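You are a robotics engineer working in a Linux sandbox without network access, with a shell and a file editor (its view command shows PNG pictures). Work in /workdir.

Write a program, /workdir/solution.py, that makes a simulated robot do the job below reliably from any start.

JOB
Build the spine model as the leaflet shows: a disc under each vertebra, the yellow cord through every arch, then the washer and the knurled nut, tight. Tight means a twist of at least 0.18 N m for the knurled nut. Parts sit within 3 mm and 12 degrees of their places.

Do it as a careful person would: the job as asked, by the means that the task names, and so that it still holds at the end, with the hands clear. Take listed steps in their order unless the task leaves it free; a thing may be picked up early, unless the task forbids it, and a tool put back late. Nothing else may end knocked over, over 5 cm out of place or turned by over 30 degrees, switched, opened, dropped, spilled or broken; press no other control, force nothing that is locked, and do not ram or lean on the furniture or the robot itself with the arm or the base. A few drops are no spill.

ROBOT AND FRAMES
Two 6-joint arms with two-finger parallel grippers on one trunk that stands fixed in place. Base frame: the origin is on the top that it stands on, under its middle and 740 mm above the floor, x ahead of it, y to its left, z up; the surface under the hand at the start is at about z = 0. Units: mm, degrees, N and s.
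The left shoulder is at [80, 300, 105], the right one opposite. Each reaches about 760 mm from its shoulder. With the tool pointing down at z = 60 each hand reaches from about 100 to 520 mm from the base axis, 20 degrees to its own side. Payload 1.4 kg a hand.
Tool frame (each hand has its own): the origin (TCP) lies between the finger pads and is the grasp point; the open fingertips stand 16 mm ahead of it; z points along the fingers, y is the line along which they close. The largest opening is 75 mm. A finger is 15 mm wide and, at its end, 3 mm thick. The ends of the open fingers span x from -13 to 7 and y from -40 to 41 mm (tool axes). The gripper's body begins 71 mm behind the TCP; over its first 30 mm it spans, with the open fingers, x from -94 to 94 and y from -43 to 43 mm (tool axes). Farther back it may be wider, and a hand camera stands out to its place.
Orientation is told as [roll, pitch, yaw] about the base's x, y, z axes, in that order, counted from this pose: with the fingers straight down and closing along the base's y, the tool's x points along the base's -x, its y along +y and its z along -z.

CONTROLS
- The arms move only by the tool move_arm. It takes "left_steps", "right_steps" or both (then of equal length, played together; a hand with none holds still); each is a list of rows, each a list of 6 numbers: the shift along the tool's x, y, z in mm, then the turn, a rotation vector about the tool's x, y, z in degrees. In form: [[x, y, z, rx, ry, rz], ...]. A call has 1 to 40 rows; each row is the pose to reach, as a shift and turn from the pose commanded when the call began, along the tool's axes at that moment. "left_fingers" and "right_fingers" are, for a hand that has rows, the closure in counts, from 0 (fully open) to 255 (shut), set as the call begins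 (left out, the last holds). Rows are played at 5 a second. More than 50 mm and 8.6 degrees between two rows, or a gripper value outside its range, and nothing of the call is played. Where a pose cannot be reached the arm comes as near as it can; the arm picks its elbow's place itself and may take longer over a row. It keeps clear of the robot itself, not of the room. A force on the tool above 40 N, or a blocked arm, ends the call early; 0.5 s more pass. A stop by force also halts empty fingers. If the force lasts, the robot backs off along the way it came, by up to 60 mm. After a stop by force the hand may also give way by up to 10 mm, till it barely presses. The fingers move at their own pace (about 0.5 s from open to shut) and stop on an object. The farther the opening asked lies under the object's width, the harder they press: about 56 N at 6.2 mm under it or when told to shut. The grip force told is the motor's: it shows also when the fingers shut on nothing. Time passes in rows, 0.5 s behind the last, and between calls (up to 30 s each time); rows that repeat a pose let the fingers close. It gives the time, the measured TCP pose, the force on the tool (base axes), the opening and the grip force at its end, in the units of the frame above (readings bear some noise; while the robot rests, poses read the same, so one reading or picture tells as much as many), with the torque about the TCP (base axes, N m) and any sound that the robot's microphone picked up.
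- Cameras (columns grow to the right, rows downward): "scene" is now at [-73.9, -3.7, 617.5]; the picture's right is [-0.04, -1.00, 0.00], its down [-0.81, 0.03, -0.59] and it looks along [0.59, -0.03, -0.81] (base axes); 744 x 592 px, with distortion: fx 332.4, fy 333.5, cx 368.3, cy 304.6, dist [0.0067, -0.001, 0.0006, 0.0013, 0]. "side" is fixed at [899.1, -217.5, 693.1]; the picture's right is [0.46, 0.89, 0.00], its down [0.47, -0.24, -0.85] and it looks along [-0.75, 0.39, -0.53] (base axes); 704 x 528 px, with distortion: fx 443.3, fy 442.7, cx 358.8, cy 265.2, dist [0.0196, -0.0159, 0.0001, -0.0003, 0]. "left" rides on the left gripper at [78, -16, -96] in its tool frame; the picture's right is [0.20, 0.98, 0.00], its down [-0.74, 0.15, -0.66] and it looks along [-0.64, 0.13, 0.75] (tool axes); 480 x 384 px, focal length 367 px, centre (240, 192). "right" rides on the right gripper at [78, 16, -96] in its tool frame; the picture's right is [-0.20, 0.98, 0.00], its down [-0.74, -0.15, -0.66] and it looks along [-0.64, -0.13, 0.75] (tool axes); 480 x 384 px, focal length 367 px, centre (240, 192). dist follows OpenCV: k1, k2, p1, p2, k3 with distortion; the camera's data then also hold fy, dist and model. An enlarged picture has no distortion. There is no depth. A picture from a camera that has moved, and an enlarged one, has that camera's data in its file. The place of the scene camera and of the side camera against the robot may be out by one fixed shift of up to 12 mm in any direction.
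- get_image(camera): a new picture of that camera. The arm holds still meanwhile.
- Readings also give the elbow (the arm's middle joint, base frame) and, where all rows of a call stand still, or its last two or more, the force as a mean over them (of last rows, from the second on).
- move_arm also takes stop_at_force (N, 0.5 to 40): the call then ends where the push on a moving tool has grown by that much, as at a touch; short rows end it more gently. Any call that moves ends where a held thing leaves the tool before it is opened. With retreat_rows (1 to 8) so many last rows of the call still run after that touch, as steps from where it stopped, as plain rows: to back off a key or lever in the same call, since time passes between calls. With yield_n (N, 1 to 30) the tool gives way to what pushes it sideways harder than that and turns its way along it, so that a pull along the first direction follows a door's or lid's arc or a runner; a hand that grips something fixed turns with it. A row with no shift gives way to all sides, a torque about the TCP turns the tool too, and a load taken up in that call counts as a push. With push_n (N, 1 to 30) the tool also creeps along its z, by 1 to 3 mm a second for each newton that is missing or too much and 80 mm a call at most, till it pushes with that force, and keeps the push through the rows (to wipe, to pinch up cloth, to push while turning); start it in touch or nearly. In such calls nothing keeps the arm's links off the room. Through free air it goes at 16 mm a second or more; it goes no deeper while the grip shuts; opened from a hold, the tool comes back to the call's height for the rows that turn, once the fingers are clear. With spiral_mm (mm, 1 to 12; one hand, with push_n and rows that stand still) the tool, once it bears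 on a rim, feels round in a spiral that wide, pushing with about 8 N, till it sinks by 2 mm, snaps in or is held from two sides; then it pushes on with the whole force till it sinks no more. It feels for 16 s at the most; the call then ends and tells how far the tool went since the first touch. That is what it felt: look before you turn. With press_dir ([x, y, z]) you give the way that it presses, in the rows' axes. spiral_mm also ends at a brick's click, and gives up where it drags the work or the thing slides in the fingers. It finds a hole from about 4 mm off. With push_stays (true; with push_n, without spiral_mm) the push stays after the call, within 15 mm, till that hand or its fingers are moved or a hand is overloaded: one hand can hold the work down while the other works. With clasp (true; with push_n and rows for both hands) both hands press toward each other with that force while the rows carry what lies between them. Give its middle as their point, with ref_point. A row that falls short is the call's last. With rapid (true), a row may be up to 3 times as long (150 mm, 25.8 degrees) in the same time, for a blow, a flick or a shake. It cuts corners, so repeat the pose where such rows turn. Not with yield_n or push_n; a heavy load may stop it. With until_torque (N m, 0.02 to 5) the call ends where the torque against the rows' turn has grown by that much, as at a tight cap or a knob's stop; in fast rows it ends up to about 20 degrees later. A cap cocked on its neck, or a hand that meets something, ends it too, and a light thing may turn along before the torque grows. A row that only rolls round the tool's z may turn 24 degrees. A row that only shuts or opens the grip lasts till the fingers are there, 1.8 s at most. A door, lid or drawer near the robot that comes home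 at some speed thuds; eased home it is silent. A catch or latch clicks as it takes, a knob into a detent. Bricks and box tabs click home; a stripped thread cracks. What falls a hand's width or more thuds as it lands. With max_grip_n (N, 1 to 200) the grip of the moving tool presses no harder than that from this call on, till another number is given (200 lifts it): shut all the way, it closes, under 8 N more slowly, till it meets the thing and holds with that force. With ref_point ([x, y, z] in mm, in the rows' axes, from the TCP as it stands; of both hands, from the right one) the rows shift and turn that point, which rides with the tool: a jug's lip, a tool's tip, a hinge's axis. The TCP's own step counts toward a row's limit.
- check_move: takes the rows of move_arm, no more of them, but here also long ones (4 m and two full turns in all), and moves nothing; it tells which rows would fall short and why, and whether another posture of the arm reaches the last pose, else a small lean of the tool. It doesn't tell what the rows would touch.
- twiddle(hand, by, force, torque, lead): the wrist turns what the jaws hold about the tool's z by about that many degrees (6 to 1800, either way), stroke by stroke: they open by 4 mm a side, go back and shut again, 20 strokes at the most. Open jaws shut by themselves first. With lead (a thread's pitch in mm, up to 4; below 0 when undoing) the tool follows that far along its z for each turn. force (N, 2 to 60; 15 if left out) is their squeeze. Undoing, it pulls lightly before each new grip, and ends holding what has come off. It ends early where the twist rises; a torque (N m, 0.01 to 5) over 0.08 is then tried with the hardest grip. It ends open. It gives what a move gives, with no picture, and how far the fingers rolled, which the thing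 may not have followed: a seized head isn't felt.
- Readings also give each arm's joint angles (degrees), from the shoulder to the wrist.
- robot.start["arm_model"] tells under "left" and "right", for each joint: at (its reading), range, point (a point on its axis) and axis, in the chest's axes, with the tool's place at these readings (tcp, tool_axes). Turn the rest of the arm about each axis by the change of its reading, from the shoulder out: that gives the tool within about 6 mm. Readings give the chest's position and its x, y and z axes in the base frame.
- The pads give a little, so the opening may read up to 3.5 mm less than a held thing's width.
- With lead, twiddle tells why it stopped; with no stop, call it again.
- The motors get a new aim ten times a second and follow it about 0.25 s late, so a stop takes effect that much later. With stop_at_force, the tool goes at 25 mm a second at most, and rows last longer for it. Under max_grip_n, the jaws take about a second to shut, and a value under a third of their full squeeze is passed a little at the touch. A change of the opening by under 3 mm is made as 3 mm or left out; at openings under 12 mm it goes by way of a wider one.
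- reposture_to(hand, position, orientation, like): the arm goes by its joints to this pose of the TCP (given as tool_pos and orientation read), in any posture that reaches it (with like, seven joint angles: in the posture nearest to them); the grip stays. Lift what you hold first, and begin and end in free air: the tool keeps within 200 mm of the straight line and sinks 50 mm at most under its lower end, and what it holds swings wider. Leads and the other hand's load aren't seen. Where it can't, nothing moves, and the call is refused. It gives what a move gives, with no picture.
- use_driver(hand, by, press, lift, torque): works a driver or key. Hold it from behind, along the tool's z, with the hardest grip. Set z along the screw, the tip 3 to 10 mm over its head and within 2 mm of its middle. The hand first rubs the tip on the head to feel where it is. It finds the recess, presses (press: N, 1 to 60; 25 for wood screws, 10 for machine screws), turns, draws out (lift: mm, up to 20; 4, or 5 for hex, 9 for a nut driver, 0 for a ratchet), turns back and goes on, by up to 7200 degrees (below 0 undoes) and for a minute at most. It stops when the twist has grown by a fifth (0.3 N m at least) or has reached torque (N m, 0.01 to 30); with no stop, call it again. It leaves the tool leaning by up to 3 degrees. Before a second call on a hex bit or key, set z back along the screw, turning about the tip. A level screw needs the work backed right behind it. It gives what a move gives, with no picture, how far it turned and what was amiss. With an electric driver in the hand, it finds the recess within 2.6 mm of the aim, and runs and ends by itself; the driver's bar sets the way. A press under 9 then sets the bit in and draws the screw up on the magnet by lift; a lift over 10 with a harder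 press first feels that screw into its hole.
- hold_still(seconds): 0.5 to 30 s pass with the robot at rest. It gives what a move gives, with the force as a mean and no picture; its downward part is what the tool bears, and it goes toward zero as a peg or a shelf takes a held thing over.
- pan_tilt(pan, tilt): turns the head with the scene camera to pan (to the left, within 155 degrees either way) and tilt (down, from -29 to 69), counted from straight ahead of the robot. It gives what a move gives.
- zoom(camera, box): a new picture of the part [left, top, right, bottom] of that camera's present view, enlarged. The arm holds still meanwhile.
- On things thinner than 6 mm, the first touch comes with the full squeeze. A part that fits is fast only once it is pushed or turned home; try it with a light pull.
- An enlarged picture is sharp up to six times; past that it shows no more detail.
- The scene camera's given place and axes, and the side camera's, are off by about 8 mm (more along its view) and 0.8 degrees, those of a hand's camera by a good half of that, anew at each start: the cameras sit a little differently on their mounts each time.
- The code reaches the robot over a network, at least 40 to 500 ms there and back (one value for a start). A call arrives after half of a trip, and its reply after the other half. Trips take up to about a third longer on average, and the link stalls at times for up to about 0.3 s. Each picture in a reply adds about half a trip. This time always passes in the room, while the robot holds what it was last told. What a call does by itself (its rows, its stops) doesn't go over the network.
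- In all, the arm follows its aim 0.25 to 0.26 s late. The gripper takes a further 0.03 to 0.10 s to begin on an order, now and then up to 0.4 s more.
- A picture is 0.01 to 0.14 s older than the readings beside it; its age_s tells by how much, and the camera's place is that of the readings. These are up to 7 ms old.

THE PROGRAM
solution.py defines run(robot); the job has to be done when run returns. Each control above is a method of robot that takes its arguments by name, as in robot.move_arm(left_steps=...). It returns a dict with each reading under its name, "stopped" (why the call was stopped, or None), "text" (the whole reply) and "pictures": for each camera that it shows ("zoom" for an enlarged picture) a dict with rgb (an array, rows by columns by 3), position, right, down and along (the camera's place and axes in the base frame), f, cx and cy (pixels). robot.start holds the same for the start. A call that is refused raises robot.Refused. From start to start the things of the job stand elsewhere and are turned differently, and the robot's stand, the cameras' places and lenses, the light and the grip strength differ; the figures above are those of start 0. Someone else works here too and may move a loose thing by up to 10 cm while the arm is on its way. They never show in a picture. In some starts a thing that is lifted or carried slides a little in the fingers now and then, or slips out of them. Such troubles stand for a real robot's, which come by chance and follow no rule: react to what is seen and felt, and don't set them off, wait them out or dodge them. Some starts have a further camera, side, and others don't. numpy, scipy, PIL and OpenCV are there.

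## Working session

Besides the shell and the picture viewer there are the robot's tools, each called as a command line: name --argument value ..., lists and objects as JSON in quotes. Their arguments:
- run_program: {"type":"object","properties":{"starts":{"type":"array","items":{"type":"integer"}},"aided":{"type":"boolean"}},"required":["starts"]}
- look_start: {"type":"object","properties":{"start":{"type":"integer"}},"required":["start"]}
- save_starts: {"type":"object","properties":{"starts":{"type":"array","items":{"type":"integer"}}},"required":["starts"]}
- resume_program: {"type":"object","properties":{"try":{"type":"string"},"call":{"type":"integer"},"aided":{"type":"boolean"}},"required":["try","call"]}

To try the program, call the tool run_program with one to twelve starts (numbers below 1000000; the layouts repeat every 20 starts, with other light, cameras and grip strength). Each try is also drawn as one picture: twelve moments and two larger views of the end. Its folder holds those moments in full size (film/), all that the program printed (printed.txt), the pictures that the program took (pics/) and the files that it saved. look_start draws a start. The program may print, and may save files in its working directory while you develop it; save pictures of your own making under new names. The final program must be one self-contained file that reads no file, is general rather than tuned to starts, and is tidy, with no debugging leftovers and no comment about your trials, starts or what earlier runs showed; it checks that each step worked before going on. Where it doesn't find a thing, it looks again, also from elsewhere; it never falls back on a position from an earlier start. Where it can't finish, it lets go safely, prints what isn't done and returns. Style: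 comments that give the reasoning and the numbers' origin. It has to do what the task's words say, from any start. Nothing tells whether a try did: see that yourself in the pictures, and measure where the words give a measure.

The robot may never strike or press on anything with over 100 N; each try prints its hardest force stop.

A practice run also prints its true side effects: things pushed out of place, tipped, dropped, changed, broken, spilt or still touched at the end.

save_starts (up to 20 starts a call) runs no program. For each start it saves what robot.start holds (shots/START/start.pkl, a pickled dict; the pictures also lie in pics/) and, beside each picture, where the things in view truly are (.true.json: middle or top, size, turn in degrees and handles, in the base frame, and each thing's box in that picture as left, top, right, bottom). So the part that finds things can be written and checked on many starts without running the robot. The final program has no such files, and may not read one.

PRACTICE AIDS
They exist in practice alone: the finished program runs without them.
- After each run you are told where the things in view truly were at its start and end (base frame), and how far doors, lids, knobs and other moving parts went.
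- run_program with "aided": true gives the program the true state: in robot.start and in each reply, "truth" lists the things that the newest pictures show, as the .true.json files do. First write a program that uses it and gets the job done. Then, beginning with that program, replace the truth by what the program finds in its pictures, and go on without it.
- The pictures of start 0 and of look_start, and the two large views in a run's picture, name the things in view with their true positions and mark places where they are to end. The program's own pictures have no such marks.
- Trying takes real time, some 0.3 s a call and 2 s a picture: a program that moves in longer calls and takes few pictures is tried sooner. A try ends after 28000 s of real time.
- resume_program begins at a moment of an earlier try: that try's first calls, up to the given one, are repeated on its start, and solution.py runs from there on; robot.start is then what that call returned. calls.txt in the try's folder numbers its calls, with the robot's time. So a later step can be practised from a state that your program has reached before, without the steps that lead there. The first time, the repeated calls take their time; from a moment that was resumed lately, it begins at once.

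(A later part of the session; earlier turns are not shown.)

```bash
cd /workdir && cat src/30_parts.py src/40_space.py
```

```text
# ------------------------------------------------------------------ shapes

# Sizes were measured in enlarged pictures. A part's origin is the bottom of its hole;
# a vertebra's x axis points to its arch. The stand's origin is under the rod, on the
# mat, and its x axis points to the cord.
MAT_TOP, MAT_HALF = 10.0, np.array([150.0, 270.0])
ROD_RADIUS, ROD_TOP, SEAT = 3.0, 238.0, 62.0
THREAD_RADIUS, THREAD_START, PITCH = 2.7, 220.0, 1.0
CORD_RADIUS, CORD_TOP, CORD_BEHIND = 5.0, 216.0, 30.5
CORD_TIP = np.array([CORD_BEHIND, 0, CORD_TOP])
BASE_HALF, BASE_TOP, BASE_BEHIND = 65.0, 12.0, 12.5


class Shape:
    """Upright elliptic drums (half axes, bottom, top), rods (ends, radius) and boxes."""

    def __init__(self, drums=(), rods=(), boxes=()):
        self.drums, self.boxes = drums, [np.array(box, float) for box in boxes]
        self.starts, self.ends, self.radii = (np.array([rod[k] for rod in rods], float) for k in range(3))
        corners = [[s * a, s * b, z] for a, b, *heights in drums for z in heights for s in (-1, 1)]
        corners += [end + s * r for *ends, r in zip(self.starts, self.ends, self.radii)
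                    for end in ends for s in (-1, 1)]
        corners += [corner for box in self.boxes for corner in box]
        self.low, self.high = np.min(corners, axis=0), np.max(corners, axis=0)

    def distance(self, p):
        """Distance of points from the surface, below zero inside."""
        found = []
        for a, b, bottom, top in self.drums:
            radial = np.hypot(p[:, 0], p[:, 1]) * (1 - 1 / (np.hypot(p[:, 0] / a, p[:, 1] / b) + 1e-9))
            found.append(beyond(np.c_[radial, np.maximum(bottom - p[:, 2], p[:, 2] - top)]))
        for low, high in self.boxes:
            found.append(beyond(np.maximum(low - p, p - high)))
        if len(self.radii):
            along = self.ends - self.starts
            apart = p[:, None] - self.starts
            share = np.clip((apart * along).sum(axis=2) / ((along ** 2).sum(axis=1) + 1e-9), 0, 1)
            found.append((np.linalg.norm(apart - share[..., None] * along, axis=2) - self.radii).min(axis=1))
        return np.min(found, axis=0)

    @cached_property
    def balls(self):
        """Balls (centre, radius) that stand for the shape where it is carried or hides something."""
        ring = level(np.arange(0, 360, 22.5))
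        out = [[*spot, r] for start, end, r in zip(self.starts, self.ends, self.radii)
               for spot in np.linspace(start, end, int(np.linalg.norm(end - start) / (1.5 * r)) + 2)]
        for a, b, bottom, top in self.drums:
            r = min(a, (top - bottom) / 2)
            out += [[*(spot * [a - 2, b - 2, 0] + z * UP), 2] for z in (bottom + 2, top - 2) for spot in ring]
            out += [[*(spot * [a - r, b - r, 0] + (top - r) * UP), r] for spot in ring[::2]]
        return np.array(out)


def beyond(gaps):
    return np.linalg.norm(np.maximum(gaps, 0), axis=-1) + np.minimum(gaps.max(axis=-1), 0)


class Kind:
    """A sort of part. Its body is made of convex pieces, each a list of rings (inset, z)."""

    def __init__(self, name, half_axes, pieces, tone, rods=(), hole=3.75, hue=None):
        self.name, self.half_axes, self.pieces = name, np.array(half_axes), pieces
        self.tone, self.hole, self.hue = np.array(tone, np.float32), hole, hue
        self.radius, self.height = half_axes[1], pieces[-1][-1][1]
        self.shape = Shape([(*(self.half_axes - min(rings)[0]), rings[0][1], rings[-1][1]) for rings in pieces], rods)


def hue_tone(hue):
    """Weights of the log colour channels under which this hue stands out."""
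    return 0.8 * np.cos(np.radians(2 * hue - np.array([0, 120, 240])))


def vertebra(colour, half_width, wing, hue):
    rods = [((44, 0, 10), (67, 0, 7), 3.3), ((44, 0, 10), (67, 0, 13), 3.3)]
    for s in (-1, 1):
        joint = (28, 15.7 * s, 14)
        rods += [((12, 14 * s, 14), joint, 3.5), (joint, (44, 0, 10), 5), (joint, (34, wing * s, 16), 3.5),
                 (joint, (39.6, 15.8 * s, 24), 3.9), ((44, 4 * s, 10), (44, 9 * s, 7), 3.5)]
    body = [[(1, 0), (0, 1.5), (2.5, 11.5)], [(2.5, 11.5), (0, 21.5), (1, 23)]]
    return Kind(colour + ' vertebra', (18.3, half_width), body, hue_tone(hue), rods, hue=hue)


DISC = Kind('disc', (20.5, 20.5), [[(2, 0), (0.5, 2), (0, 4), (0.5, 6), (2, 8)]], (0.6, 0.2, 0.2))
WASHER = Kind('washer', (13, 13), [[(0, 0), (0, 4)]], (0, 0, 0))
NUT = Kind('nut', (14, 14), [[(6, 0), (6, 4)], [(0, 4), (0, 15)]], (-0.33, -0.33, -0.33), hole=3.3)
# From the bottom up, as the leaflet numbers them; the hue is OpenCV's, 0 to 180.
VERTEBRAE = [vertebra('purple', 24.5, 36.3, 138), vertebra('blue', 24.0, 38.3, 109),
             vertebra('green', 23.4, 41.1, 68), vertebra('orange', 22.6, 37.4, 11),
             vertebra('red', 21.7, 32.3, 0)]
ORDER = [kind for bone in VERTEBRAE for kind in (DISC, bone)] + [WASHER, NUT]

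ROD = Shape(rods=[((0, 0, SEAT), (0, 0, ROD_TOP - 1), ROD_RADIUS)])
CORD = Shape(rods=[((CORD_BEHIND, 0, SEAT - 15), (CORD_BEHIND, 0, CORD_TOP - CORD_RADIUS), CORD_RADIUS)])
PEDESTAL = Shape(drums=[(24, 28, 0, SEAT)], rods=[((8, -33, 43), (8, 33, 43), 13)],
                 boxes=[[(BASE_BEHIND - BASE_HALF, -BASE_HALF, 0), (BASE_BEHIND + BASE_HALF, BASE_HALF, BASE_TOP)]])


class Part:
    def __init__(self, kind, pose):
        self.kind, self.pose = kind, pose

    @property
    def place(self):
        return self.pose[:3, 3]

    @property
    def top(self):
        return apply(self.pose, self.kind.height * UP)

    def with_top(self, top):
        return Part(self.kind, moved(self.pose, top - self.top))

    @property
    def yaw(self):
        return bearing(self.pose[:3, 0])

    @property
    def slope(self):
        return np.degrees(np.arccos(min(1, self.pose[2, 2])))


# --------------------------------------------------------- keeping clear

# A finger in the tool frame, from pictures of one hand by the other: at each z its
# flared edge's x and its thickness. Its other edge runs straight, at FINGER_EDGE.
FINGER = [(16, -4, 3), (10, -9, 4.5), (5, -13, 5.5), (0, -17, 6.5), (-7, -23, 8), (-15, -31, 10),
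          (-25, -42, 13), (-35, -54, 16), (-45, -68, 20), (-58, -91, 24)]
FINGER_EDGE = 7.0
LINK_BALLS = 11         # so many of an arm's balls, the last ones, lie behind the hand
# The hull of its last 36 mm as its own camera shows it, from the inner corner at that edge.
FINGERTIP = np.array([(-1.3, 0, 0), (0, 0, -1.3), (0, 2.5, 0), (-11, 0, 0), (-11, 2.5, 0), (0, -0.5, -16),
                      (0, 5.5, -16), (0, -1, -36), (0, 8.9, -36), (-41, -1, -36)])


def hand_balls(side, width):
    """Balls (centre, radius) that fill the fingers, the gripper's body and its camera."""
    out = []
    for z, flare, thick in FINGER:
        r = thick / 2
        for x in np.linspace(flare + r, FINGER_EDGE - r, int((FINGER_EDGE - flare) / max(r * 1.3, 4)) + 1):
            out += [(x, s * (width / 2 + r), min(z, 16 - r), r) for s in (-1, 1)]
    out += [(-85, y, -69, 6) for y in range(-24, 25, 8)]
    out += [(x, y, -75, 12) for x in range(-72, 1, 14) for y in (-36, -18, 0, 18, 36)]
    out += [(-84, 0, -96, 15)] + [(-44, 0, z, 32) for z in (-110, -140, -170)]
    out += [(x, -side * (x + 14) * 0.18, -116, 7) for x in range(0, 75, 12)]
    return np.array(out + [(89, -side * 19, -110, 18)])


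def arm_balls(arm, postures, width=None, load=None):
    """Centres (for each posture) and radii of the balls of hand and load, then of the links."""
    links = arm.links(postures)
    hand = hand_balls(arm.side, arm.width if width is None else width)
    if load:
        held = load[0].kind.shape.balls
        hand = np.vstack([hand, np.c_[apply(load[1], held[:, :3]), held[:, 3]]])
    p = arm.points
    groups = [(5, apply(arm.tool, hand[:, :3]), hand[:, 3]),
              (3, np.array([p[3], p[4], p[4] + 25 * arm.axes[4]]), [48, 42, 42]),
              (2, np.linspace(p[2], p[3], 6)[:-1] + [0, 0, 30], [62, 45, 45, 45, 45]),
              (1, np.linspace(p[1], p[2], 5)[1:-1], [45] * 3)]
    centres = [balls @ links[:, j, :3, :3].transpose(0, 2, 1) + links[:, None, j, :3, 3] for j, balls, _ in groups]
    return np.concatenate(centres, axis=1), np.concatenate([radii for *_, radii in groups])


def clearance(arm, postures, things, width=None, load=None, floor=MAT_TOP):
    """For each posture, the least gap up to 40 mm to the things, each a (shape, pose) or the other arm."""
    centres, radii = arm_balls(arm, postures, width, load)
    gaps = np.minimum(centres[..., 2] - floor - radii, 40)
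    for thing in things:
        if isinstance(thing, Arm):
            gaps[:, 0] = np.minimum(gaps[:, 0], arms_apart(arm, postures, thing, width, load))
            continue
        shape, pose = thing
        local = (centres - pose[:3, 3]) @ pose[:3, :3]
        near = np.maximum(shape.low - local, local - shape.high).max(axis=2) - radii < gaps
        if near.any():
            gaps[near] = np.minimum(gaps[near], shape.distance(local[near]) - np.broadcast_to(radii, near.shape)[near])
    # The robot's guard also keeps the hand off its own upper arm and off a box round its base.
    elbow = arm.links(postures)[:, 1] @ np.r_[arm.points[2], 1]
    own = [np.linalg.norm(centres - arm.points[1] - s * (elbow[:, None, :3] - arm.points[1]), axis=2) - 55
           for s in (0, 0.2, 0.4, 0.6)]
    own.append(beyond(np.abs(centres - arm.points[0] * [1, 1, 0]) - [50, 112, 80]))
    gaps[:, :-LINK_BALLS] = np.minimum(gaps, np.min(own, axis=0) - radii)[:, :-LINK_BALLS]
    return gaps.min(axis=1)


def arms_apart(arm, postures, other, width=None, load=None):
    """The gap between the arms, both as it is and as the robot's own guard reckons it from the motors."""
    gaps = []
    for as_read in (0, 1):
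        mine, my_radii = arm_balls(arm, postures - as_read * arm.offset, width, load)
        theirs, their_radii = arm_balls(other, other.q[None] - as_read * other.offset, load=other.load)
        theirs, their_radii = np.vstack([theirs[0], other.points[:2]]), np.r_[their_radii, 55, 55]
        apart = cdist(mine.reshape(-1, 3), theirs) - their_radii
        gaps.append((apart.min(axis=1).reshape(len(postures), -1) - my_radii).min(axis=1) - 5)
    return np.minimum(*gaps)


def dense(way, step=1.5):
    """The corners of a way in joint space, joined by postures this many degrees apart."""
    legs = [np.linspace(a, b, int(np.abs(b - a).max() / step) + 2)[1:] for a, b in zip(way[:-1], way[1:])]
    return np.vstack(legs)


def find_way(arm, goal, things, margin=14.0):
    """Postures from here to the goal that keep the margin, or what the two ends have of it."""
    ends = np.array([arm.q, goal])
    at_ends = clearance(arm, ends, things, load=arm.load)

    def free(a, b):
        way = dense([a, b])
        # The margin is asked in full from 12 degrees away from either end.
        away = np.abs(way[:, None] - ends).max(axis=2) / 12
        needed = np.minimum(margin, (at_ends - 1 + away * (margin - np.minimum(at_ends, 0))).min(axis=1))
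        return all((clearance(arm, way[k::4], things, load=arm.load) >= needed[k::4]).all()
                   for k in range(min(4, len(way))))

    if free(*ends):
        return dense(ends)
    # Two trees grow from the ends toward random postures, mostly near the direct way.
    random = np.random.default_rng(0)
    trees = [[[ends[0]]], [[ends[1]]]]
    for attempt in range(700):
        near = ends[0] + random.random() * (ends[1] - ends[0])
        target = near + random.normal(size=6) * (10 + attempt / 10) + [0, -10, 10, 0, 0, 0]
        if arm.room(target) < 3 or clearance(arm, target[None], things, load=arm.load)[0] < margin:
            continue
        reached = []
        for tree in trees:
            branch = min(tree, key=lambda b: np.abs(b[-1] - target).max())
            for start in (tree[0], branch)[:1 + (branch is not tree[0])]:
                if free(start[-1], target):
                    tree.append(start + [target])
                    reached.append(tree[-1])
                    break
        if len(reached) == 2:
            way = reached[0] + reached[1][-2::-1]
            for k in range(len(way) - 2, 0, -1):
                if free(way[k - 1], way[k + 1]):
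                    del way[k]
            return dense(way)
    raise Trouble(f'the {arm.name} arm finds no free way')
```

```bash
cd /workdir && cat src/50_vision.py
```

```text
# ------------------------------------------------------------------ seeing

def picture_pose(picture):
    pose = rigid(picture['position'])
    pose[:3, :3] = Rotation.from_matrix(np.c_[picture['right'], picture['down'], picture['along']]).as_matrix()
    return pose


class Camera:
    """The scene camera or, with an arm, a hand's camera."""

    def __init__(self, link, name, arm=None):
        self.link, self.name, self.arm = link, name, arm
        picture = link.robot.start['pictures'][name]
        self.size = np.array(picture['rgb'].shape[1::-1])
        self.f, self.middle = picture['f'], np.array([picture['cx'], picture['cy']])
        self.given = self.carried(picture)
        self.mount = np.zeros(6)        # error of the given place, in the camera's own axes

    def carried(self, picture):
        """The picture's given pose against what carries the camera."""
        carrier = self.arm.fk(self.arm.read) if self.arm else np.eye(4)
        return np.linalg.inv(carrier) @ picture_pose(picture)

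    @property
    def local(self):
        return self.given @ rigid(self.mount[:3], self.mount[3:])

    @property
    def pose(self):
        return self.arm.pose @ self.local if self.arm else self.local

    def look(self, point=None, half=None):
        """A whole picture, or one enlarged to show this many mm round a point."""
        if point is None:
            return View(self, self.link.call('get_image', camera=self.name)['pictures'][self.name])
        seen = apply(np.linalg.inv(self.pose), point)
        # Enlarging more than six times shows nothing new.
        share = np.clip(2 * half * self.f * np.linalg.norm(seen) / seen[2] ** 2 / self.size[1], 1 / 6, 1)
        low = np.clip(self.middle + self.f * seen[:2] / seen[2] - share * self.size / 2, 0, (1 - share) * self.size)
        box = [int(v) for v in (*low, *(low + share * self.size))]
        return View(self, self.link.call('zoom', camera=self.name, box=box)['pictures']['zoom'])


class View:
    """A picture. Its pose is worked out anew each time, so it follows the calibration."""

    def __init__(self, camera, picture):
        self.camera, self.rgb, self.f = camera, np.asarray(picture['rgb'], np.uint8), picture['f']
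        self.middle = np.array([picture['cx'], picture['cy']]) - 0.5    # given for pixel corners
        self.given = camera.carried(picture)
        self.angles = camera.arm.q - camera.arm.offset if camera.arm else None

    @property
    def local(self):
        return self.given @ rigid(self.camera.mount[:3], self.camera.mount[3:])

    @property
    def pose(self):
        arm = self.camera.arm
        return arm.fk(self.angles + arm.offset) @ self.local if arm else self.local

    def pixels(self, points):
        seen = apply(np.linalg.inv(self.pose), points)
        return self.middle + self.f * seen[..., :2] / np.maximum(seen[..., 2:], 1)

    def border(self, points):
        """How many pixels inside the picture the points lie."""
        at = self.pixels(points)
        return np.minimum(at, np.array(self.rgb.shape[1::-1]) - 1 - at).min(axis=-1)

    def colours(self, points):
        """The picture resampled at a grid of points."""
        at = self.pixels(points).astype(np.float32)
        stride = np.median(np.linalg.norm(np.diff(at, axis=1), axis=2))
        rgb = cv2.GaussianBlur(self.rgb, (0, 0), min(stride, 20) / 2.5) if stride > 1.3 else self.rgb
        return cv2.remap(rgb, at[..., 0], at[..., 1], cv2.INTER_CUBIC, borderMode=cv2.BORDER_REPLICATE)


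def on_level(eye, through, z):
    """Where the ray from the eye through a point reaches height z."""
    return eye + (through - eye) * (z - eye[2]) / (through[2] - eye[2])


class Patch:
    """An upright cut-out of a view round a point, measured in mm at that point's distance.

    Outlines are matched against the direction of its edges, whose strength is capped,
    so neither the light nor the background's contrast matters much.
    """

    def __init__(self, view, centre, half, scale, tone, screens=None, smear=0.0):
        self.view, self.centre, self.scale = view, np.asarray(centre, float), scale
        self.eye = view.pose[:3, 3]
        self.depth = np.linalg.norm(self.centre - self.eye)
        along = unit(self.centre - self.eye)
        right = unit(np.cross(along, UP))
        self.axes = np.array([right, np.cross(along, right), along])
        self.half = int(half * scale)
        ticks = np.arange(-self.half, self.half + 1) / scale
        points = self.point(np.stack(np.meshgrid(ticks, ticks), axis=-1))
        self.rgb = cv2.blur(view.colours(points), (1, 2 * int(smear * scale) + 1))
        self.shown = (view.border(points) > 2).astype(np.uint8)
        if screens is not None:
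            spots, radii, depths = self.circles(screens[0], screens[1] + 1.5)
            hides = (depths > 10) & (depths < self.depth + 10) & (np.abs(spots).max(axis=1) < half + radii)
            for spot, radius in zip(spots[hides] * scale + self.half, radii[hides] * scale):
                cv2.circle(self.shown, (int(spot[0]), int(spot[1])), int(radius), 0, -1)
        smooth = cv2.GaussianBlur(np.log(self.rgb.astype(np.float32) + 12), (0, 0), 1.0)
        gx, gy = (cv2.Scharr(smooth, -1, k, 1 - k) / 32 for k in (1, 0))
        strength = np.sqrt((gx * gx + gy * gy).mean(axis=2)) + 1e-6
        grain = max(0.008, 3 * np.percentile(strength, 25))
        # Two layers hold an edge's direction without its sign, two the rise of the thing's own tone.
        plain = np.dstack([(gx * gx - gy * gy).mean(axis=2), 2 * (gx * gy).mean(axis=2)])
        rise = np.dstack([gx @ tone, gy @ tone])
        self.toned = np.any(tone)
        self.field = np.dstack([plain / (strength * (strength + grain))[..., None],
                                rise / (np.linalg.norm(rise, axis=2, keepdims=True) + 2 * grain)])
        self.field = (self.field * self.shown[..., None]).astype(np.float32)

    def point(self, shift):
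        return self.centre + shift @ self.axes[:2]

    def flat(self, points):
        seen = (points - self.eye) @ self.axes.T
        return seen[..., :2] * self.depth / np.maximum(seen[..., 2:], 1)

    def circles(self, centres, radii):
        depth = (centres - self.eye) @ self.axes[2]
        return self.flat(centres), radii * self.depth / np.maximum(depth, 1), depth

    def at(self, image, spots):
        index = np.clip(np.round(spots * self.scale).astype(int) + self.half, 0, 2 * self.half)
        return image[index[:, 1], index[:, 0]]

    def scores(self, outline, reach):
        """The outline's fit, 1 at best, for every shift up to reach (across, down) in mm.

        An outline has a row for each sample: x, y, outward normal, weight, and 1 if the
        thing's tone falls outward there.
        """
        half = self.half - np.round(np.broadcast_to(reach, 2) * self.scale).astype(int)
        spots = outline[:, :2] * self.scale + half
        keep = ((spots >= 0) & (spots < 2 * half)).all(axis=1)
        spots, (nx, ny, weight, edge) = spots[keep], outline[keep, 2:].T
        signed = 0.5 * edge * self.toned
        values = np.c_[(1 - signed) * (nx * nx - ny * ny), (1 - signed) * 2 * nx * ny, -signed * nx, -signed * ny]
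        template = np.zeros((2 * half[1] + 1, 2 * half[0] + 1, 4), np.float32)
        for corner in ((0, 0), (0, 1), (1, 0), (1, 1)):
            cell = spots.astype(int) + corner
            share = (1 - np.abs(spots - cell)).prod(axis=1) * weight / outline[:, 4].sum()
            np.add.at(template, (cell[:, 1], cell[:, 0]), values * share[:, None])
        return cv2.matchTemplate(self.field, template, cv2.TM_CCORR)

    def match(self, outline, reach):
        """The best fit and the shift that gives it."""
        scores = self.scores(outline, reach)
        row, column = np.unravel_index(np.argmax(scores), scores.shape)
        top = np.array([summit(scores[row], column), summit(scores[:, column], row)])
        return scores[row, column], (top - (np.array(scores.shape[::-1]) - 1) / 2) / self.scale

    def adjust(self, outline_of, doubts):
        """The values (mm or degrees, each about 0) that lay an outline finely on the edges near it."""
        outline = outline_of(np.zeros(len(doubts)))
        outline = outline[self.at(self.shown, outline[:, :2]) > 0]
        if len(outline) < 8:
            return np.zeros(len(doubts))
        spots, normals = outline[:, :2], outline[:, 2:4]
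        rates = []
        for change in np.eye(len(doubts)):
            other = outline_of(change)[:, :4]
            other = other[cKDTree(other * [1, 1, 3, 3]).query(outline[:, :4] * [1, 1, 3, 3])[1]]
            rates.append(((other[:, :2] - spots) * unit(normals + other[:, 2:])).sum(axis=1))
        rates = np.clip(np.transpose(rates), -1.3, 1.3)
        ticks = np.arange(-25, 26) / 10
        at = ((spots[:, None] + ticks[:, None] * normals[:, None]) * self.scale + self.half).astype(np.float32)
        across = cv2.remap(cv2.GaussianBlur(self.rgb.astype(np.float32), (0, 0), 0.7), at, None, cv2.INTER_CUBIC)
        steep = (np.gradient(across, 0.1 * self.scale, axis=1) ** 2).mean(axis=2) + 1e-3
        values = np.zeros(len(doubts))
        for window in np.geomspace(1.0, 0.9 / self.scale, 14):
            pull = steep * np.exp(-0.5 * ((ticks - (rates @ values)[:, None]) / window) ** 2) + 1e-12
            # An edge counts in full from about three grey levels a pixel, and is good to 0.3 mm.
            weight = outline[:, 4] * pull.max(axis=1) / (pull.max(axis=1) + 9) / 0.3 ** 2
            values = np.linalg.solve(rates.T * weight @ rates + np.diag(1 / np.square(doubts)),
                                     rates.T * weight @ (pull @ ticks / pull.sum(axis=1)))
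        return values

    def locate(self, outline, reach):
        """The best fit of a rigid outline, and its finely adjusted shift."""
        score, shift = self.match(outline, reach)
        doubts = np.clip(np.broadcast_to(reach, 2), 1e-3, 1)
        return score, shift + self.adjust(lambda more: outline + np.r_[shift + more, 0, 0, 0, 0], doubts)

    def share_shown(self, outline, shift):
        return np.average(self.at(self.shown, outline[:, :2] + shift), weights=outline[:, 4])


def summit(values, index):
    """The top of the parabola through a maximum and its neighbours."""
    if not 0 < index < len(values) - 1:
        return float(index)
    before, top, after = values[index - 1:index + 2]
    return index + 0.5 * (before - after) / min(before - 2 * top + after, -1e-9)


def samples(polygon, weight=1.0, edge=1.0):
    """Outline rows along a closed convex polygon, about one to the mm."""
    sides = np.roll(polygon, -1, axis=0) - polygon
    along = np.r_[0, np.cumsum(np.linalg.norm(sides, axis=1))]
    count = int(along[-1]) + 8
    at = (np.arange(count) + 0.5) * along[-1] / count
    k = np.searchsorted(along, at) - 1
    spots = polygon[k] + unit(sides[k]) * (at - along[k])[:, None]
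    normals = unit(sides[k])[:, ::-1] * [1, -1]
    normals *= np.sign(((spots - polygon.mean(axis=0)) * normals).sum())
    return np.c_[spots, normals, np.full(count, weight * along[-1] / count), np.full(count, edge)]


CIRCLE = level(np.arange(0, 360, 7.5))


def silhouette(clouds):
    """The outline of the union of the convex hulls of some flat point clouds."""
    hulls = [cv2.convexHull(cloud.astype(np.float32))[:, 0].astype(float) for cloud in clouds]
    outline = np.vstack([samples(hull) for hull in hulls])
    low = outline[:, :2].min(axis=0) - 2
    filled = np.zeros(((outline[:, :2].max(axis=0) + 2 - low) * 4).astype(int)[::-1], np.uint8)
    for hull in hulls:
        cv2.fillConvexPoly(filled, np.round((hull - low) * 4).astype(np.int32), 1)
    outside = np.round((outline[:, :2] + 0.5 * outline[:, 2:4] - low) * 4).astype(int)
    return outline[filled[outside[:, 1], outside[:, 0]] == 0]


def rod_clouds(patch, shape, pose):
    ends = [patch.circles(apply(pose, end.reshape(-1, 3)), shape.radii) for end in (shape.starts, shape.ends)]
    return list(np.hstack([spots[:, None] + radii[:, None, None] * CIRCLE[::2, :2] for spots, radii, _ in ends]))


def part_outline(patch, kind, pose):
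    """A part's silhouette, the near rim of its top and the rim of its hole."""
    def ring(half_axes, z):
        return patch.flat(apply(pose, CIRCLE * [*half_axes, 0] + z * UP))

    clouds = [np.vstack([ring(kind.half_axes - inset, z) for inset, z in rings]) for rings in kind.pieces]
    outline = [silhouette(clouds + rod_clouds(patch, kind.shape, pose))]
    # The top's edges fade out as the view gets grazing.
    plain = min(1, 5 * unit(patch.eye - pose[:3, 3] - kind.height * pose[:3, 2]) @ pose[:3, 2] - 0.15)
    if plain > 0:
        rim = samples(ring(kind.half_axes - kind.pieces[-1][-1][0], kind.height), plain * (0.5 if kind.hue is None else 0.2), 0)
        hole = ring([kind.hole] * 2, kind.height)
        inward = unit(np.roll(hole, 1, axis=0) - np.roll(hole, -1, axis=0))[:, ::-1] * [-1, 1]
        outline += [rim[rim[:, 2:4] @ (patch.axes[:2] @ pose[:3, 2]) < 0],
                    np.c_[hole, inward, np.tile([1.3 * plain, kind is DISC], (len(hole), 1))]]
    return np.vstack(outline)


class Sighting:
    """A part's match in one view, sought up to reach mm from where it is expected."""

    def __init__(self, view, part, reach, scale, screens=None):
        self.kind, self.reach = part.kind, reach
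        shape = part.kind.shape
        extent = np.linalg.norm(np.maximum(-shape.low, shape.high) * [1, 0, 1]) + 6
        # A disc is lighter than the mat, but not than what shows behind it once it is lifted.
        tone = part.kind.tone * (part.kind is not DISC or part.place[2] < 40)
        self.patch = Patch(view, part.top, extent + np.max(reach), scale, tone, screens)
        self.fit(part.pose)

    def fit(self, pose):
        """Match the part as it is turned in this pose."""
        part = Part(self.kind, pose).with_top(self.patch.centre)
        self.outline = part_outline(self.patch, self.kind, part.pose)
        score, self.shift = self.patch.match(self.outline, self.reach)
        self.shown = self.patch.share_shown(self.outline, self.shift)
        self.score = score / max(self.shown, 0.5)
        self.part = part.with_top(self.patch.point(self.shift))
        return score

    def sharpen(self, depth=5.0, axes=(), turn=4.0, across=1.0):
        """Fit finely; the distance, told by the apparent size, and the turns may change by about so much."""
        start = self.part

        def changed(values):
            pose = turned(start.pose, values[3:] @ np.reshape(axes, (-1, 3)), start.top)
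            return moved(pose, values[:2] @ self.patch.axes[:2] + values[2] * unit(start.top - self.patch.eye))

        values = self.patch.adjust(lambda v: part_outline(self.patch, self.kind, changed(v)),
                                   [across, 1, depth] + [turn] * len(axes))
        self.part = Part(self.kind, changed(values))
        self.shift = self.patch.flat(self.part.top)
        self.outline = part_outline(self.patch, self.kind, self.part.pose) - np.r_[self.shift, 0, 0, 0, 0]
        return self

    def at_height(self, z):
        """The part slid along the line of sight until its top is at height z."""
        return self.part.with_top(on_level(self.patch.eye, self.part.top, z))

    def colour(self, radius, percentile=50):
        """Hue, saturation and value on a circle round the hole."""
        spots = self.patch.flat(apply(self.part.pose, CIRCLE * radius + self.kind.height * UP))
        shown = self.patch.at(self.patch.shown, spots) > 0
        rgb = np.percentile(self.patch.at(self.patch.rgb, spots[shown] if shown.any() else spots), percentile, axis=0)
        return cv2.cvtColor(np.uint8([[rgb]]), cv2.COLOR_RGB2HSV)[0, 0].astype(float)

    def convinces(self, least=0.5):
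        """Whether the outline fits and the top has the right colour."""
        hue, saturation, value = self.colour(9)
        if self.kind.hue is not None:
            nearest = min(VERTEBRAE, key=lambda kind: abs(wrap(2 * (kind.hue - hue))))
            return self.score > least and saturation > 80 and nearest is self.kind
        dark = value < 0.52 * self.colour(self.kind.radius + 6, 80)[2]
        return self.score > least and (dark if self.kind is NUT else not dark and saturation < 80)


def orient(sightings, axes, steps):
    """Turn a part about these axes, by ever finer steps, while its sightings fit it better."""
    def total(pose):
        return np.mean([sighting.fit(pose) for sighting in sightings])

    best = sightings[0].part.pose
    score = total(best)
    for step in steps:
        for _ in range(4):
            poses = [rigid(turn=way * step * np.array(axis)) @ best for axis in axes for way in (-1, 1)]
            scores = [total(pose) for pose in poses]
            if max(scores) <= score:
                break
            best, score = poses[np.argmax(scores)], max(scores)
    return total(best)


def find_yaw(sighting):
    poses = [rigid(turn=yaw * UP) for yaw in range(0, 360, 12)]
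    sighting.fit(max(poses, key=sighting.fit))


def find_attitude(sightings, may_lean):
    """Refine a lying part's turn; it counts as leaning only if that fits clearly better."""
    yaw = [UP] if sightings[0].kind in VERTEBRAE else []
    first = sightings[0].part
    for sighting in sightings:
        sighting.fit(rigid(turn=first.yaw * UP))
    flat_score = orient(sightings, yaw, (6, 3, 1.5) if yaw else ())
    best = sightings[0].part.pose
    if may_lean:
        leaning = [first.pose] + [rigid(turn=22 * axis) @ best for axis in level(np.arange(0, 360, 45))]
        sightings[0].fit(max(leaning, key=lambda pose: sum(sighting.fit(pose) for sighting in sightings)))
        score = orient(sightings, yaw + [(1, 0, 0), (0, 1, 0)], (8, 4, 2))
        if score > flat_score + 0.04 and sightings[0].part.slope > 9:
            best = sightings[0].part.pose
    for sighting in sightings:
        sighting.fit(best)


class Plan:
    """Several views joined into one that looks straight down."""

    pose = rigid((-1e3, 0, 1e6))

    def __init__(self, views):
        self.views = views

    def border(self, points):
        return np.max([view.border(points) for view in self.views], axis=0)

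    def colours(self, points):
        best = np.argmax([view.border(points) for view in self.views], axis=0)
        return np.choose(best[..., None], [view.colours(points) for view in self.views])

    def view_of(self, point):
        return max(self.views, key=lambda view: view.border(point))


def find_plate(plan, near, half_sides, corner, tone, yaws, reach, scale):
    """Fit and pose of a level rectangle with round corners."""
    patch = Patch(plan, near, np.hypot(*half_sides) + reach + 4, scale, np.float32(tone))
    rim = CIRCLE * corner + np.sign(CIRCLE + 1e-6) * [half_sides[0] - corner, half_sides[1] - corner, 0]
    fits = [(*patch.match(silhouette([patch.flat(apply(rigid(near, yaw * UP), rim))]), reach), yaw) for yaw in yaws]
    score, shift, yaw = max(fits, key=lambda fit: fit[0])
    return score, rigid(patch.point(shift), yaw * UP)


def find_cord_tip(view, tip, reach, scale, screens=None):
    """Patch, fit and shift of the cord's last 25 mm; it tapers over the last 9."""
    patch = Patch(view, tip, reach + 28, scale, hue_tone(25), screens)
    rings = [(np.cos(a), 9 * np.sin(a) - 9) for a in np.linspace(0, np.pi / 2, 8)] + [(1, -60)]
    outline = silhouette([patch.flat(np.vstack([tip + r * CORD_RADIUS * CIRCLE + z * UP for r, z in rings]))])
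    outline = outline[outline[:, 1] < 22]
    outline[outline[:, 1] < 5, 4] *= 2          # only the end tells the height
    score, shift = patch.locate(outline, reach)
    show('cord', patch, outline, shift, score)
    return patch, score, shift


def candidates(plan, kind, mat):
    """The likeliest places of a part's top, from its hole and its colour or rim."""
    patch = Patch(plan, apply(mat, [70, 30, kind.height]), 410, 1.0, kind.tone)
    outline = [samples(kind.hole * CIRCLE[:, :2], 3.0, kind is DISC) * [1, 1, -1, -1, 1, 1]]
    if kind.hue is None:
        outline.append(samples((kind.radius - 0.5) * CIRCLE[:, :2]))
    scores = patch.scores(np.vstack(outline), 385)
    if kind.hue is not None:
        hue, saturation, _ = cv2.split(cv2.cvtColor(patch.rgb, cv2.COLOR_RGB2HSV))
        alike = np.clip(1.5 - np.abs(wrap(2.0 * hue - 2 * kind.hue)) / 16, 0, 1) * (saturation > 90)
        scores = scores + cv2.blur(alike, (25, 25))[25:-25, 25:-25] - 0.7
    rows, columns = np.nonzero((scores == ndimage.maximum_filter(scores, 31)) & (scores > 0.12))
    places = patch.point(np.c_[columns, rows] - 385.0)[np.argsort(-scores[rows, columns])]
    # The leaflet, which stands 178 mm behind the mat's middle, shows look-alikes of every part.
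    on_mat = apply(np.linalg.inv(mat), places)
    return places[(on_mat[:, 0] < 178) | (np.abs(on_mat[:, 1]) > 205 + 0.25 * (on_mat[:, 0] - 178))]


def inside_mat(mat, point):
    """How far inside the mat's edge a point lies."""
    return (MAT_HALF - np.abs(apply(np.linalg.inv(mat), point)[..., :2])).min(axis=-1)


def resting(sighting, mat):
    """The sighted part at the height at which it can rest: on the mat, or down on the table."""
    part = sighting.part
    balls = part.kind.shape.balls
    above_lowest = part.top[2] - (apply(part.pose, balls[:, :3])[:, 2] - balls[:, 3]).min()
    high = sighting.at_height(MAT_TOP + above_lowest)
    return high if inside_mat(mat, high.place) > (-4 if part.slope < 5 else 25) else sighting.at_height(above_lowest)


def rod_patch(view, foot, low, high, reach, scale, screens=None):
    """Patch and outline of the rod between two heights; smearing it lengthwise smooths the thread."""
    patch = Patch(view, foot + (low + high) / 2 * UP, max((high - low) / 2 + 1, reach + 6), scale, WASHER.tone, screens, 1.0)
    heights = np.arange(low, high)
    spots, radii, _ = patch.circles(foot + np.outer(heights, UP), np.where(heights > THREAD_START, THREAD_RADIUS, ROD_RADIUS))
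    return patch, np.array([[x + side * r, y, side, 0, 1, 0] for (x, y), r in zip(spots, radii) for side in (-1, 1)])


def find_rod(cuts, near, reach):
    """The place on which several patches of the rod agree; one alone is easily misled by the cord."""
    ticks = np.arange(-reach, reach, 0.2)
    shifts = np.array([(x, y, 0) for x in ticks for y in ticks])
    total = 0
    for patch, outline in cuts:
        fits = patch.scores(outline, (reach, 0))[0]
        total += np.interp(shifts @ patch.axes[0], (np.arange(len(fits)) - len(fits) // 2) / patch.scale, fits, 0, 0)
    return near + shifts[np.argmax(total)]


def find_fingertip(view, arm, side):
    """Patch, fit and shift of one fingertip of the hand that carries the camera."""
    inner = side * arm.width / 2
    patch = Patch(view, apply(arm.pose, [FINGER_EDGE, inner, 16]), 30, 3.0, NUT.tone)
    outline = silhouette([patch.flat(apply(arm.pose, FINGERTIP * [1, side, 1] + [FINGER_EDGE, inner, 16]))])
    outline = outline[np.linalg.norm(outline[:, :2], axis=1) < 14]
    score, shift = patch.locate(outline, 14)
    show('tip', patch, outline, shift, score)
    return patch, score, shift
```

```bash
cd /workdir && cat src/60_calibration.py src/70_bench.py
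```

```text
# ------------------------------------------------------------- calibration

class Landmark:
    """A point whose place the calibration may change by about doubt (x, y, z)."""

    def __init__(self, place, doubt):
        self.first, self.doubt, self.change = place, np.array(doubt, float), np.zeros(3)

    @property
    def place(self):
        return self.first + self.change


class Calibration:
    """Fits joint offsets, camera mounts and landmarks so that all lines of sight agree."""

    def __init__(self, cameras):
        self.cameras, self.sights, self.fingertips = cameras, [], []

    @staticmethod
    def across(patch, shift):
        """Two directions square to the line of sight, in the camera's axes."""
        ray = unit(patch.point(shift) - patch.eye)
        right = unit(np.cross(ray, UP))
        return np.array([right, np.cross(ray, right)]) @ patch.view.pose[:3, :3]

    def note(self, patch, shift, landmark, ways=2):
        """The patch's centre, which is fixed to the landmark, was seen shifted by this much."""
        self.sights.append((patch.view, self.across(patch, shift)[:ways], landmark, patch.centre - landmark.place))

    def note_fingertip(self, patch, shift):
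        spot = apply(np.linalg.inv(patch.view.camera.arm.pose), patch.centre)
        self.fingertips.append((patch.view, self.across(patch, shift), spot))

    def solve(self):
        # The doubts of joints and mounts are those of the robot's description.
        unknowns = [(camera.arm.offset, np.full(6, 2.5)) for camera in self.cameras if camera.arm]
        unknowns += [(camera.mount, np.array([5, 5, 7, .4, .4, .4]) * (1 if camera.arm else 2)) for camera in self.cameras]
        unknowns += [(mark.change, mark.doubt) for mark in dict.fromkeys(sight[2] for sight in self.sights)]
        views = list(dict.fromkeys(sight[0] for sight in self.sights))
        cuts = np.cumsum([len(doubt) for _, doubt in unknowns])[:-1]

        def misses(x):
            for (value, doubt), share in zip(unknowns, np.split(x, cuts)):
                value[:] = share * doubt
            poses = {view: view.pose for view in views}
            seen = [(across, poses[view], mark.place + extra) for view, across, mark, extra in self.sights]
            seen += [(across, view.local, spot) for view, across, spot in self.fingertips]
            # Play in the joints lets a line of sight stray by about 2 mrad; a false match counts little.
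            angles = np.concatenate([across @ unit((point - pose[:3, 3]) @ pose[:3, :3])
                                     for across, pose, point in seen]) / 0.002
            self.stray = np.median(np.abs(angles)) * 2
            return np.r_[angles / (1 + (angles / 3) ** 2) ** 0.3, x]

        start = np.concatenate([value / doubt for value, doubt in unknowns])
        misses(least_squares(misses, start, method='lm', ftol=1e-4, max_nfev=15 * len(start)).x)


# --------------------------------------------------------------- the bench

POST = Shape(rods=[((0, 0, 0), (0, 0, 50), 55), ((0, 0, 50), (-60, 0, 600), 40)])
# In the mat's frame: the leaflet leans back behind it, equipment stands right of it, a cloth lies left.
LEAFLET, LEAFLET_POSE = Shape(boxes=[[(0, -210, -80), (150, 210, 310)]]), rigid((168, 0, -MAT_TOP), (0, 20, 0))
NEIGHBOURS = Shape(boxes=[[(-160, -700, -10), (420, -292, 100)], [(40, 340, -10), (380, 620, 60)]])


class Bench:
    """What is known of the table, and the looking and travelling that keeps it known."""

    def __init__(self, robot):
        self.link = Link(robot)
        self.arms = [Arm(self.link, name) for name in ('left', 'right')]
        self.scene = Camera(self.link, 'scene')
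        self.eyes = {arm: Camera(self.link, arm.name, arm) for arm in self.arms}
        self.mat = self.stand = None
        self.loose, self.stack = [], []

    def other(self, arm):
        return self.arms[arm is self.arms[0]]

    def things(self, arm, but=()):
        """All that this arm has to keep clear of, but for some parts or shapes."""
        things = [(POST, np.eye(4)), (LEAFLET, self.mat @ LEAFLET_POSE), (NEIGHBOURS, self.mat)]
        things += [(shape, self.stand) for shape in (ROD, CORD, PEDESTAL) if shape not in but]
        things += [(part.kind.shape, part.pose) for part in self.loose + self.stack if part not in but]
        other = self.other(arm)
        return things if other in but else things + [other]

    def screens(self, but=()):
        """Centres and radii of balls that stand for what may hide something from a camera."""
        balls = [(centres[0], radii) for centres, radii in (arm_balls(arm, arm.q[None]) for arm in self.arms)]
        things = [(shape, self.stand) for shape in (ROD, CORD, PEDESTAL) if shape not in but]
        things += [(part.kind.shape, part.pose) for part in self.loose + self.stack if part not in but]
        balls += [(apply(pose, shape.balls[:, :3]), shape.balls[:, 3]) for shape, pose in things]
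        return np.vstack([centres for centres, _ in balls]), np.concatenate([radii for _, radii in balls])

    def rest(self, arm):
        """A posture swung outward and high, clear of the mat and of the scene camera's view of it."""
        azimuth = 55 * arm.side
        return arm.ik(hand_pose(arm.points[0] * [1, 1, 0] + 230 * level(azimuth) + 260 * UP, 45, azimuth))[0]

    def make_way(self, arm, postures, margin=10.0):
        """Send the other arm to rest if it is near these postures of this one."""
        other = self.other(arm)
        if arms_apart(arm, postures, other, load=arm.load).min() < margin:
            other.follow(find_way(other, self.rest(other), self.things(other)))

    def go(self, arm, posture, margin=14.0):
        """Travel to a posture by a free way."""
        self.make_way(arm, posture[None])
        if np.abs(posture - arm.q).max() > 0.5:
            arm.follow(find_way(arm, posture, self.things(arm), margin), 120 if arm.load else 170)

    def vantages(self, arm, point, wishes, margin=20.0, but=()):
        """Those postures that are free and from which the hand's camera sees a point.

        A wish is (distance, tilt, azimuth, dip); dip is the angle by which the point is to
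        appear under the fingertips.
        """
        eye = self.eyes[arm].local[:3, 3]
        poses = []
        for distance, tilt, azimuth, dip in wishes:
            ray = apply(rigid(turn=(0, dip, 0)), unit([FINGER_EDGE, 0, 16] - eye))
            poses.append(hand_pose(point, tilt, azimuth) @ rigid(-eye - distance * ray))
        postures, room = arm.ik(np.array(poses))
        postures = postures[room > 4]
        if len(postures):
            postures = postures[clearance(arm, postures, self.things(arm, but), load=arm.load) >= margin]
        return postures

    def get_ready(self):
        """Raise and swing out both arms, then find the mat and the stand."""
        for arm in self.arms:
            arm.slide(hand_pose(arm.pose[:3, 3] + [-20, 0, 70], 25, 0))
            arm.follow([self.rest(arm)])
        plan = self.overview()
        score, self.mat = find_plate(plan, (330, 10, MAT_TOP), MAT_HALF, 12, (-2, 1, 1), range(-25, 26), 130, 0.4)
        # The base's dark front wall lengthens it in the picture, so it is sought at half its height.
        fit, base = find_plate(plan, apply(self.mat, BASE_TOP / 2 * UP), (BASE_HALF + 1, BASE_HALF + 1), 20,
                               NUT.tone, range(-45, 45, 3), 200, 0.6)
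        log('mat', score, self.mat[:3, 3], bearing(self.mat[:3, 0]), 'base', fit, base[:3, 3])
        view = self.scene.look(base[:3, 3] + 200 * UP, 90)
        ways = [base @ rigid(turn=yaw * UP) @ rigid((-BASE_BEHIND, 0, -BASE_TOP / 2)) for yaw in (0, 90, 180, 270)]
        fits = [find_cord_tip(view, apply(stand, CORD_TIP), 10, 1.5)[1] for stand in ways]
        log('cord', np.array(fits))
        if min(score, fit, max(fits)) < 0.25:
            raise Trouble('the mat with the stand on it is not to be seen')
        self.stand = ways[np.argmax(fits)]
        return plan, view

    def overview(self):
        """Six enlargements by the scene camera that cover all that the arms can reach ahead."""
        return Plan([self.scene.look([x, y, MAT_TOP], 150) for x in (250, 520) for y in (-240, 20, 280)])

    def survey(self, plan):
        """Look in a plan for the parts that are neither stacked nor known; gives the new sightings."""
        found = {}
        for kind in VERTEBRAE + [DISC, NUT, WASHER]:
            placed = self.loose + self.stack + [arm.load[0] for arm in self.arms if arm.load]
            missing = ORDER.count(kind) - sum(part.kind is kind for part in placed)
            taken = np.array([part.place for part in self.loose] + [self.stand[:3, 3]])
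            tops = candidates(plan, kind, self.mat) if missing else []
            tops = [top for top in tops if np.linalg.norm((taken - top)[:, :2], axis=1).min() > 26]
            sightings = []
            for top in tops[:missing + 3]:
                sighting = Sighting(plan.view_of(top), Part(kind, np.eye(4)).with_top(top), 8, 1.2, self.screens())
                if kind in VERTEBRAE:
                    find_yaw(sighting)
                if sighting.convinces(0.15):
                    find_attitude([sighting], sighting.score < 0.55 or inside_mat(self.mat, top) < 25)
                show(kind.name + ('+' if sighting.convinces() else '-'), sighting)
                sightings += [sighting] * bool(sighting.convinces())
                if sum(sighting.score > 0.62 for sighting in sightings) == missing:
                    break
            for sighting in sorted(sightings, key=lambda s: -s.score)[:missing]:
                self.loose.append(resting(sighting, self.mat))
                found[self.loose[-1]] = sighting
                log('found', kind.name, sighting.score, self.loose[-1].place, self.loose[-1].yaw, self.loose[-1].slope)
        return found

    def review(self):
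        """Rest both arms, forget the parts that are no longer where they were, and seek them anew."""
        for arm in self.arms:
            self.go(arm, self.rest(arm))
        plan = self.overview()
        for part in list(self.loose):
            sighting = Sighting(plan.view_of(part.top), part, 5, 1.2, self.screens([part]))
            if sighting.shown > 0.7 and not sighting.convinces():
                show('gone ' + part.kind.name, sighting)
                self.loose.remove(part)
        self.survey(plan)

    def calibrate(self, sightings, cord_view):
        """Look at the parts and the stand from many postures, and fit arms and cameras to that."""
        fit = Calibration([self.scene, *self.eyes.values()])
        marks = {part: Landmark(part.top, (15, 15, 0.3 if inside_mat(self.mat, part.place) > 25 else 6))
                 for part in sightings}
        cord = Landmark(apply(self.stand, CORD_TIP), (15, 15, 1.0))
        for part, sighting in sightings.items():
            fit.sights.append((sighting.patch.view, fit.across(sighting.patch, sighting.shift), marks[part], 0))
        from_scene, mat_seen = list(fit.sights), np.linalg.inv(self.scene.pose) @ self.mat

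        def measure(view, screens, reach, scale):
            screens = apply(view.pose, screens[0]), screens[1]
            for part, mark in marks.items():
                if view.camera.arm and view.border(mark.place) > 8:
                    sighting = Sighting(view, part.with_top(mark.place), reach, scale, screens)
                    if sighting.shown > 0.75 and sighting.convinces():
                        fit.note(sighting.patch, sighting.sharpen(1.0, [UP]).shift, mark)
            if view.border(cord.place) > 8:
                patch, score, shift = find_cord_tip(view, cord.place, reach, scale * 1.5, screens)
                if score > 0.55:
                    fit.note(patch, shift, cord)

        views = [(cord_view, (np.zeros((0, 3)), np.zeros(0)))]
        measure(*views[0], 10, 1.0)
        for arm in self.arms:
            for count, (point, wishes) in enumerate(self.calibration_looks(arm)):
                # Until a few looks are in, the hand may be 25 mm from where it is thought to be.
                margin = 35 if count < 3 else 22
                postures = self.vantages(arm, point, wishes, margin)
                if not len(postures):
                    log('no vantage', count)
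                    continue
                self.go(arm, postures[0], margin)
                view = self.eyes[arm].look()
                if not any(tip[0].camera.arm is arm for tip in fit.fingertips):
                    self.measure_fingertips(arm, fit)
                centres, radii = arm_balls(arm, arm.q[None])
                views.append((view, (apply(np.linalg.inv(view.pose), centres[0]), radii)))
                measure(*views[-1], 45 if count < 2 else 20, 0.8)
                fit.solve()
                log('cal', count, arm.pose[:3, 3], len(fit.sights), fit.stray, arm.offset, self.eyes[arm].mount)
            self.go(arm, self.rest(arm))
        # With all roughly right, every picture is measured anew and finely, now the rod too.
        fit.sights = from_scene
        for view, screens in views:
            measure(view, screens, 4, 2.0)
        fit.solve()
        near = self.stand[:3, 3] + cord.change * [1, 1, 0]
        cuts = [rod_patch(view, near, low, low + 50, 8, 2.5, (apply(view.pose, screens[0]), screens[1]))
                for view, screens in views[1:] for low in (SEAT + 10, ROD_TOP - 70)
                if view.border(near + np.outer([low, low + 50], UP)).min() > 10]
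        rod = Landmark(near, (15, 15, 1.0))
        agreed = find_rod(cuts, near, 8) - near
        for patch, outline in cuts:
            expected = np.array([agreed @ patch.axes[0], 0])
            score, shift = patch.locate(outline + np.r_[expected, 0, 0, 0, 0], (1.6, 0))
            show('rod', patch, outline, expected + shift, score)
            if score > 0.5:
                fit.note(patch, expected + shift, rod, ways=1)
        fit.solve()
        log('cal', len(fit.sights), fit.stray, *[(a.offset, self.eyes[a].mount) for a in self.arms], self.scene.mount)
        log('rod', rod.place, 'cord', cord.place - rod.place, bearing(cord.place - rod.place))
        if fit.stray > 4 or min(sum(sight[0].camera.arm is arm for sight in fit.sights) for arm in self.arms) < 12:
            raise Trouble('the arms could not be calibrated')
        self.stand = rigid([*rod.place[:2], MAT_TOP], bearing(cord.place - rod.place) * UP)
        mat = self.scene.pose @ mat_seen
        self.mat = rigid(on_level(self.scene.pose[:3, 3], mat[:3, 3], MAT_TOP), bearing(mat[:3, 0]) * UP)
        for part, mark in marks.items():
            part.pose = part.with_top(mark.place).pose

    def calibration_looks(self, arm):
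        """Points and wishes for looks that spread over the postures which the job needs."""
        foot = self.stand[:3, 3]
        ahead = bearing(foot - arm.points[0])
        near = apply(self.mat, [0, 140 * arm.side, 0])
        looks = [(foot + 100 * UP, 310, 30, ahead + swing * arm.side) for swing in (0, -25, 35)]
        looks += [(near, 260, tilt, azimuth * arm.side) for tilt, azimuth in ((5, 10), (0, -100), (30, -30), (42, -50))]
        looks += [(foot + 190 * UP, 215, 45, ahead + swing * arm.side) for swing in (-35, 0, 35)]
        return [(point, [(distance + more, tilt + lean, azimuth, dip) for dip in (0, 10, 18)
                         for more in (0, 30, -25) for lean in (0, 8)]) for point, distance, tilt, azimuth in looks]

    def measure_fingertips(self, arm, fit):
        """The fingertips, seen at two openings, tie the camera to the fingers."""
        for width in (22, 75):
            arm.open_to(width)
            for side in (-1, 1):
                view = self.eyes[arm].look(apply(arm.pose, [4, side * width / 2, 10]), 22)
                patch, score, shift = find_fingertip(view, arm, side)
                if score > 0.4:
                    fit.note_fingertip(patch, shift)
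        fit.solve()
```

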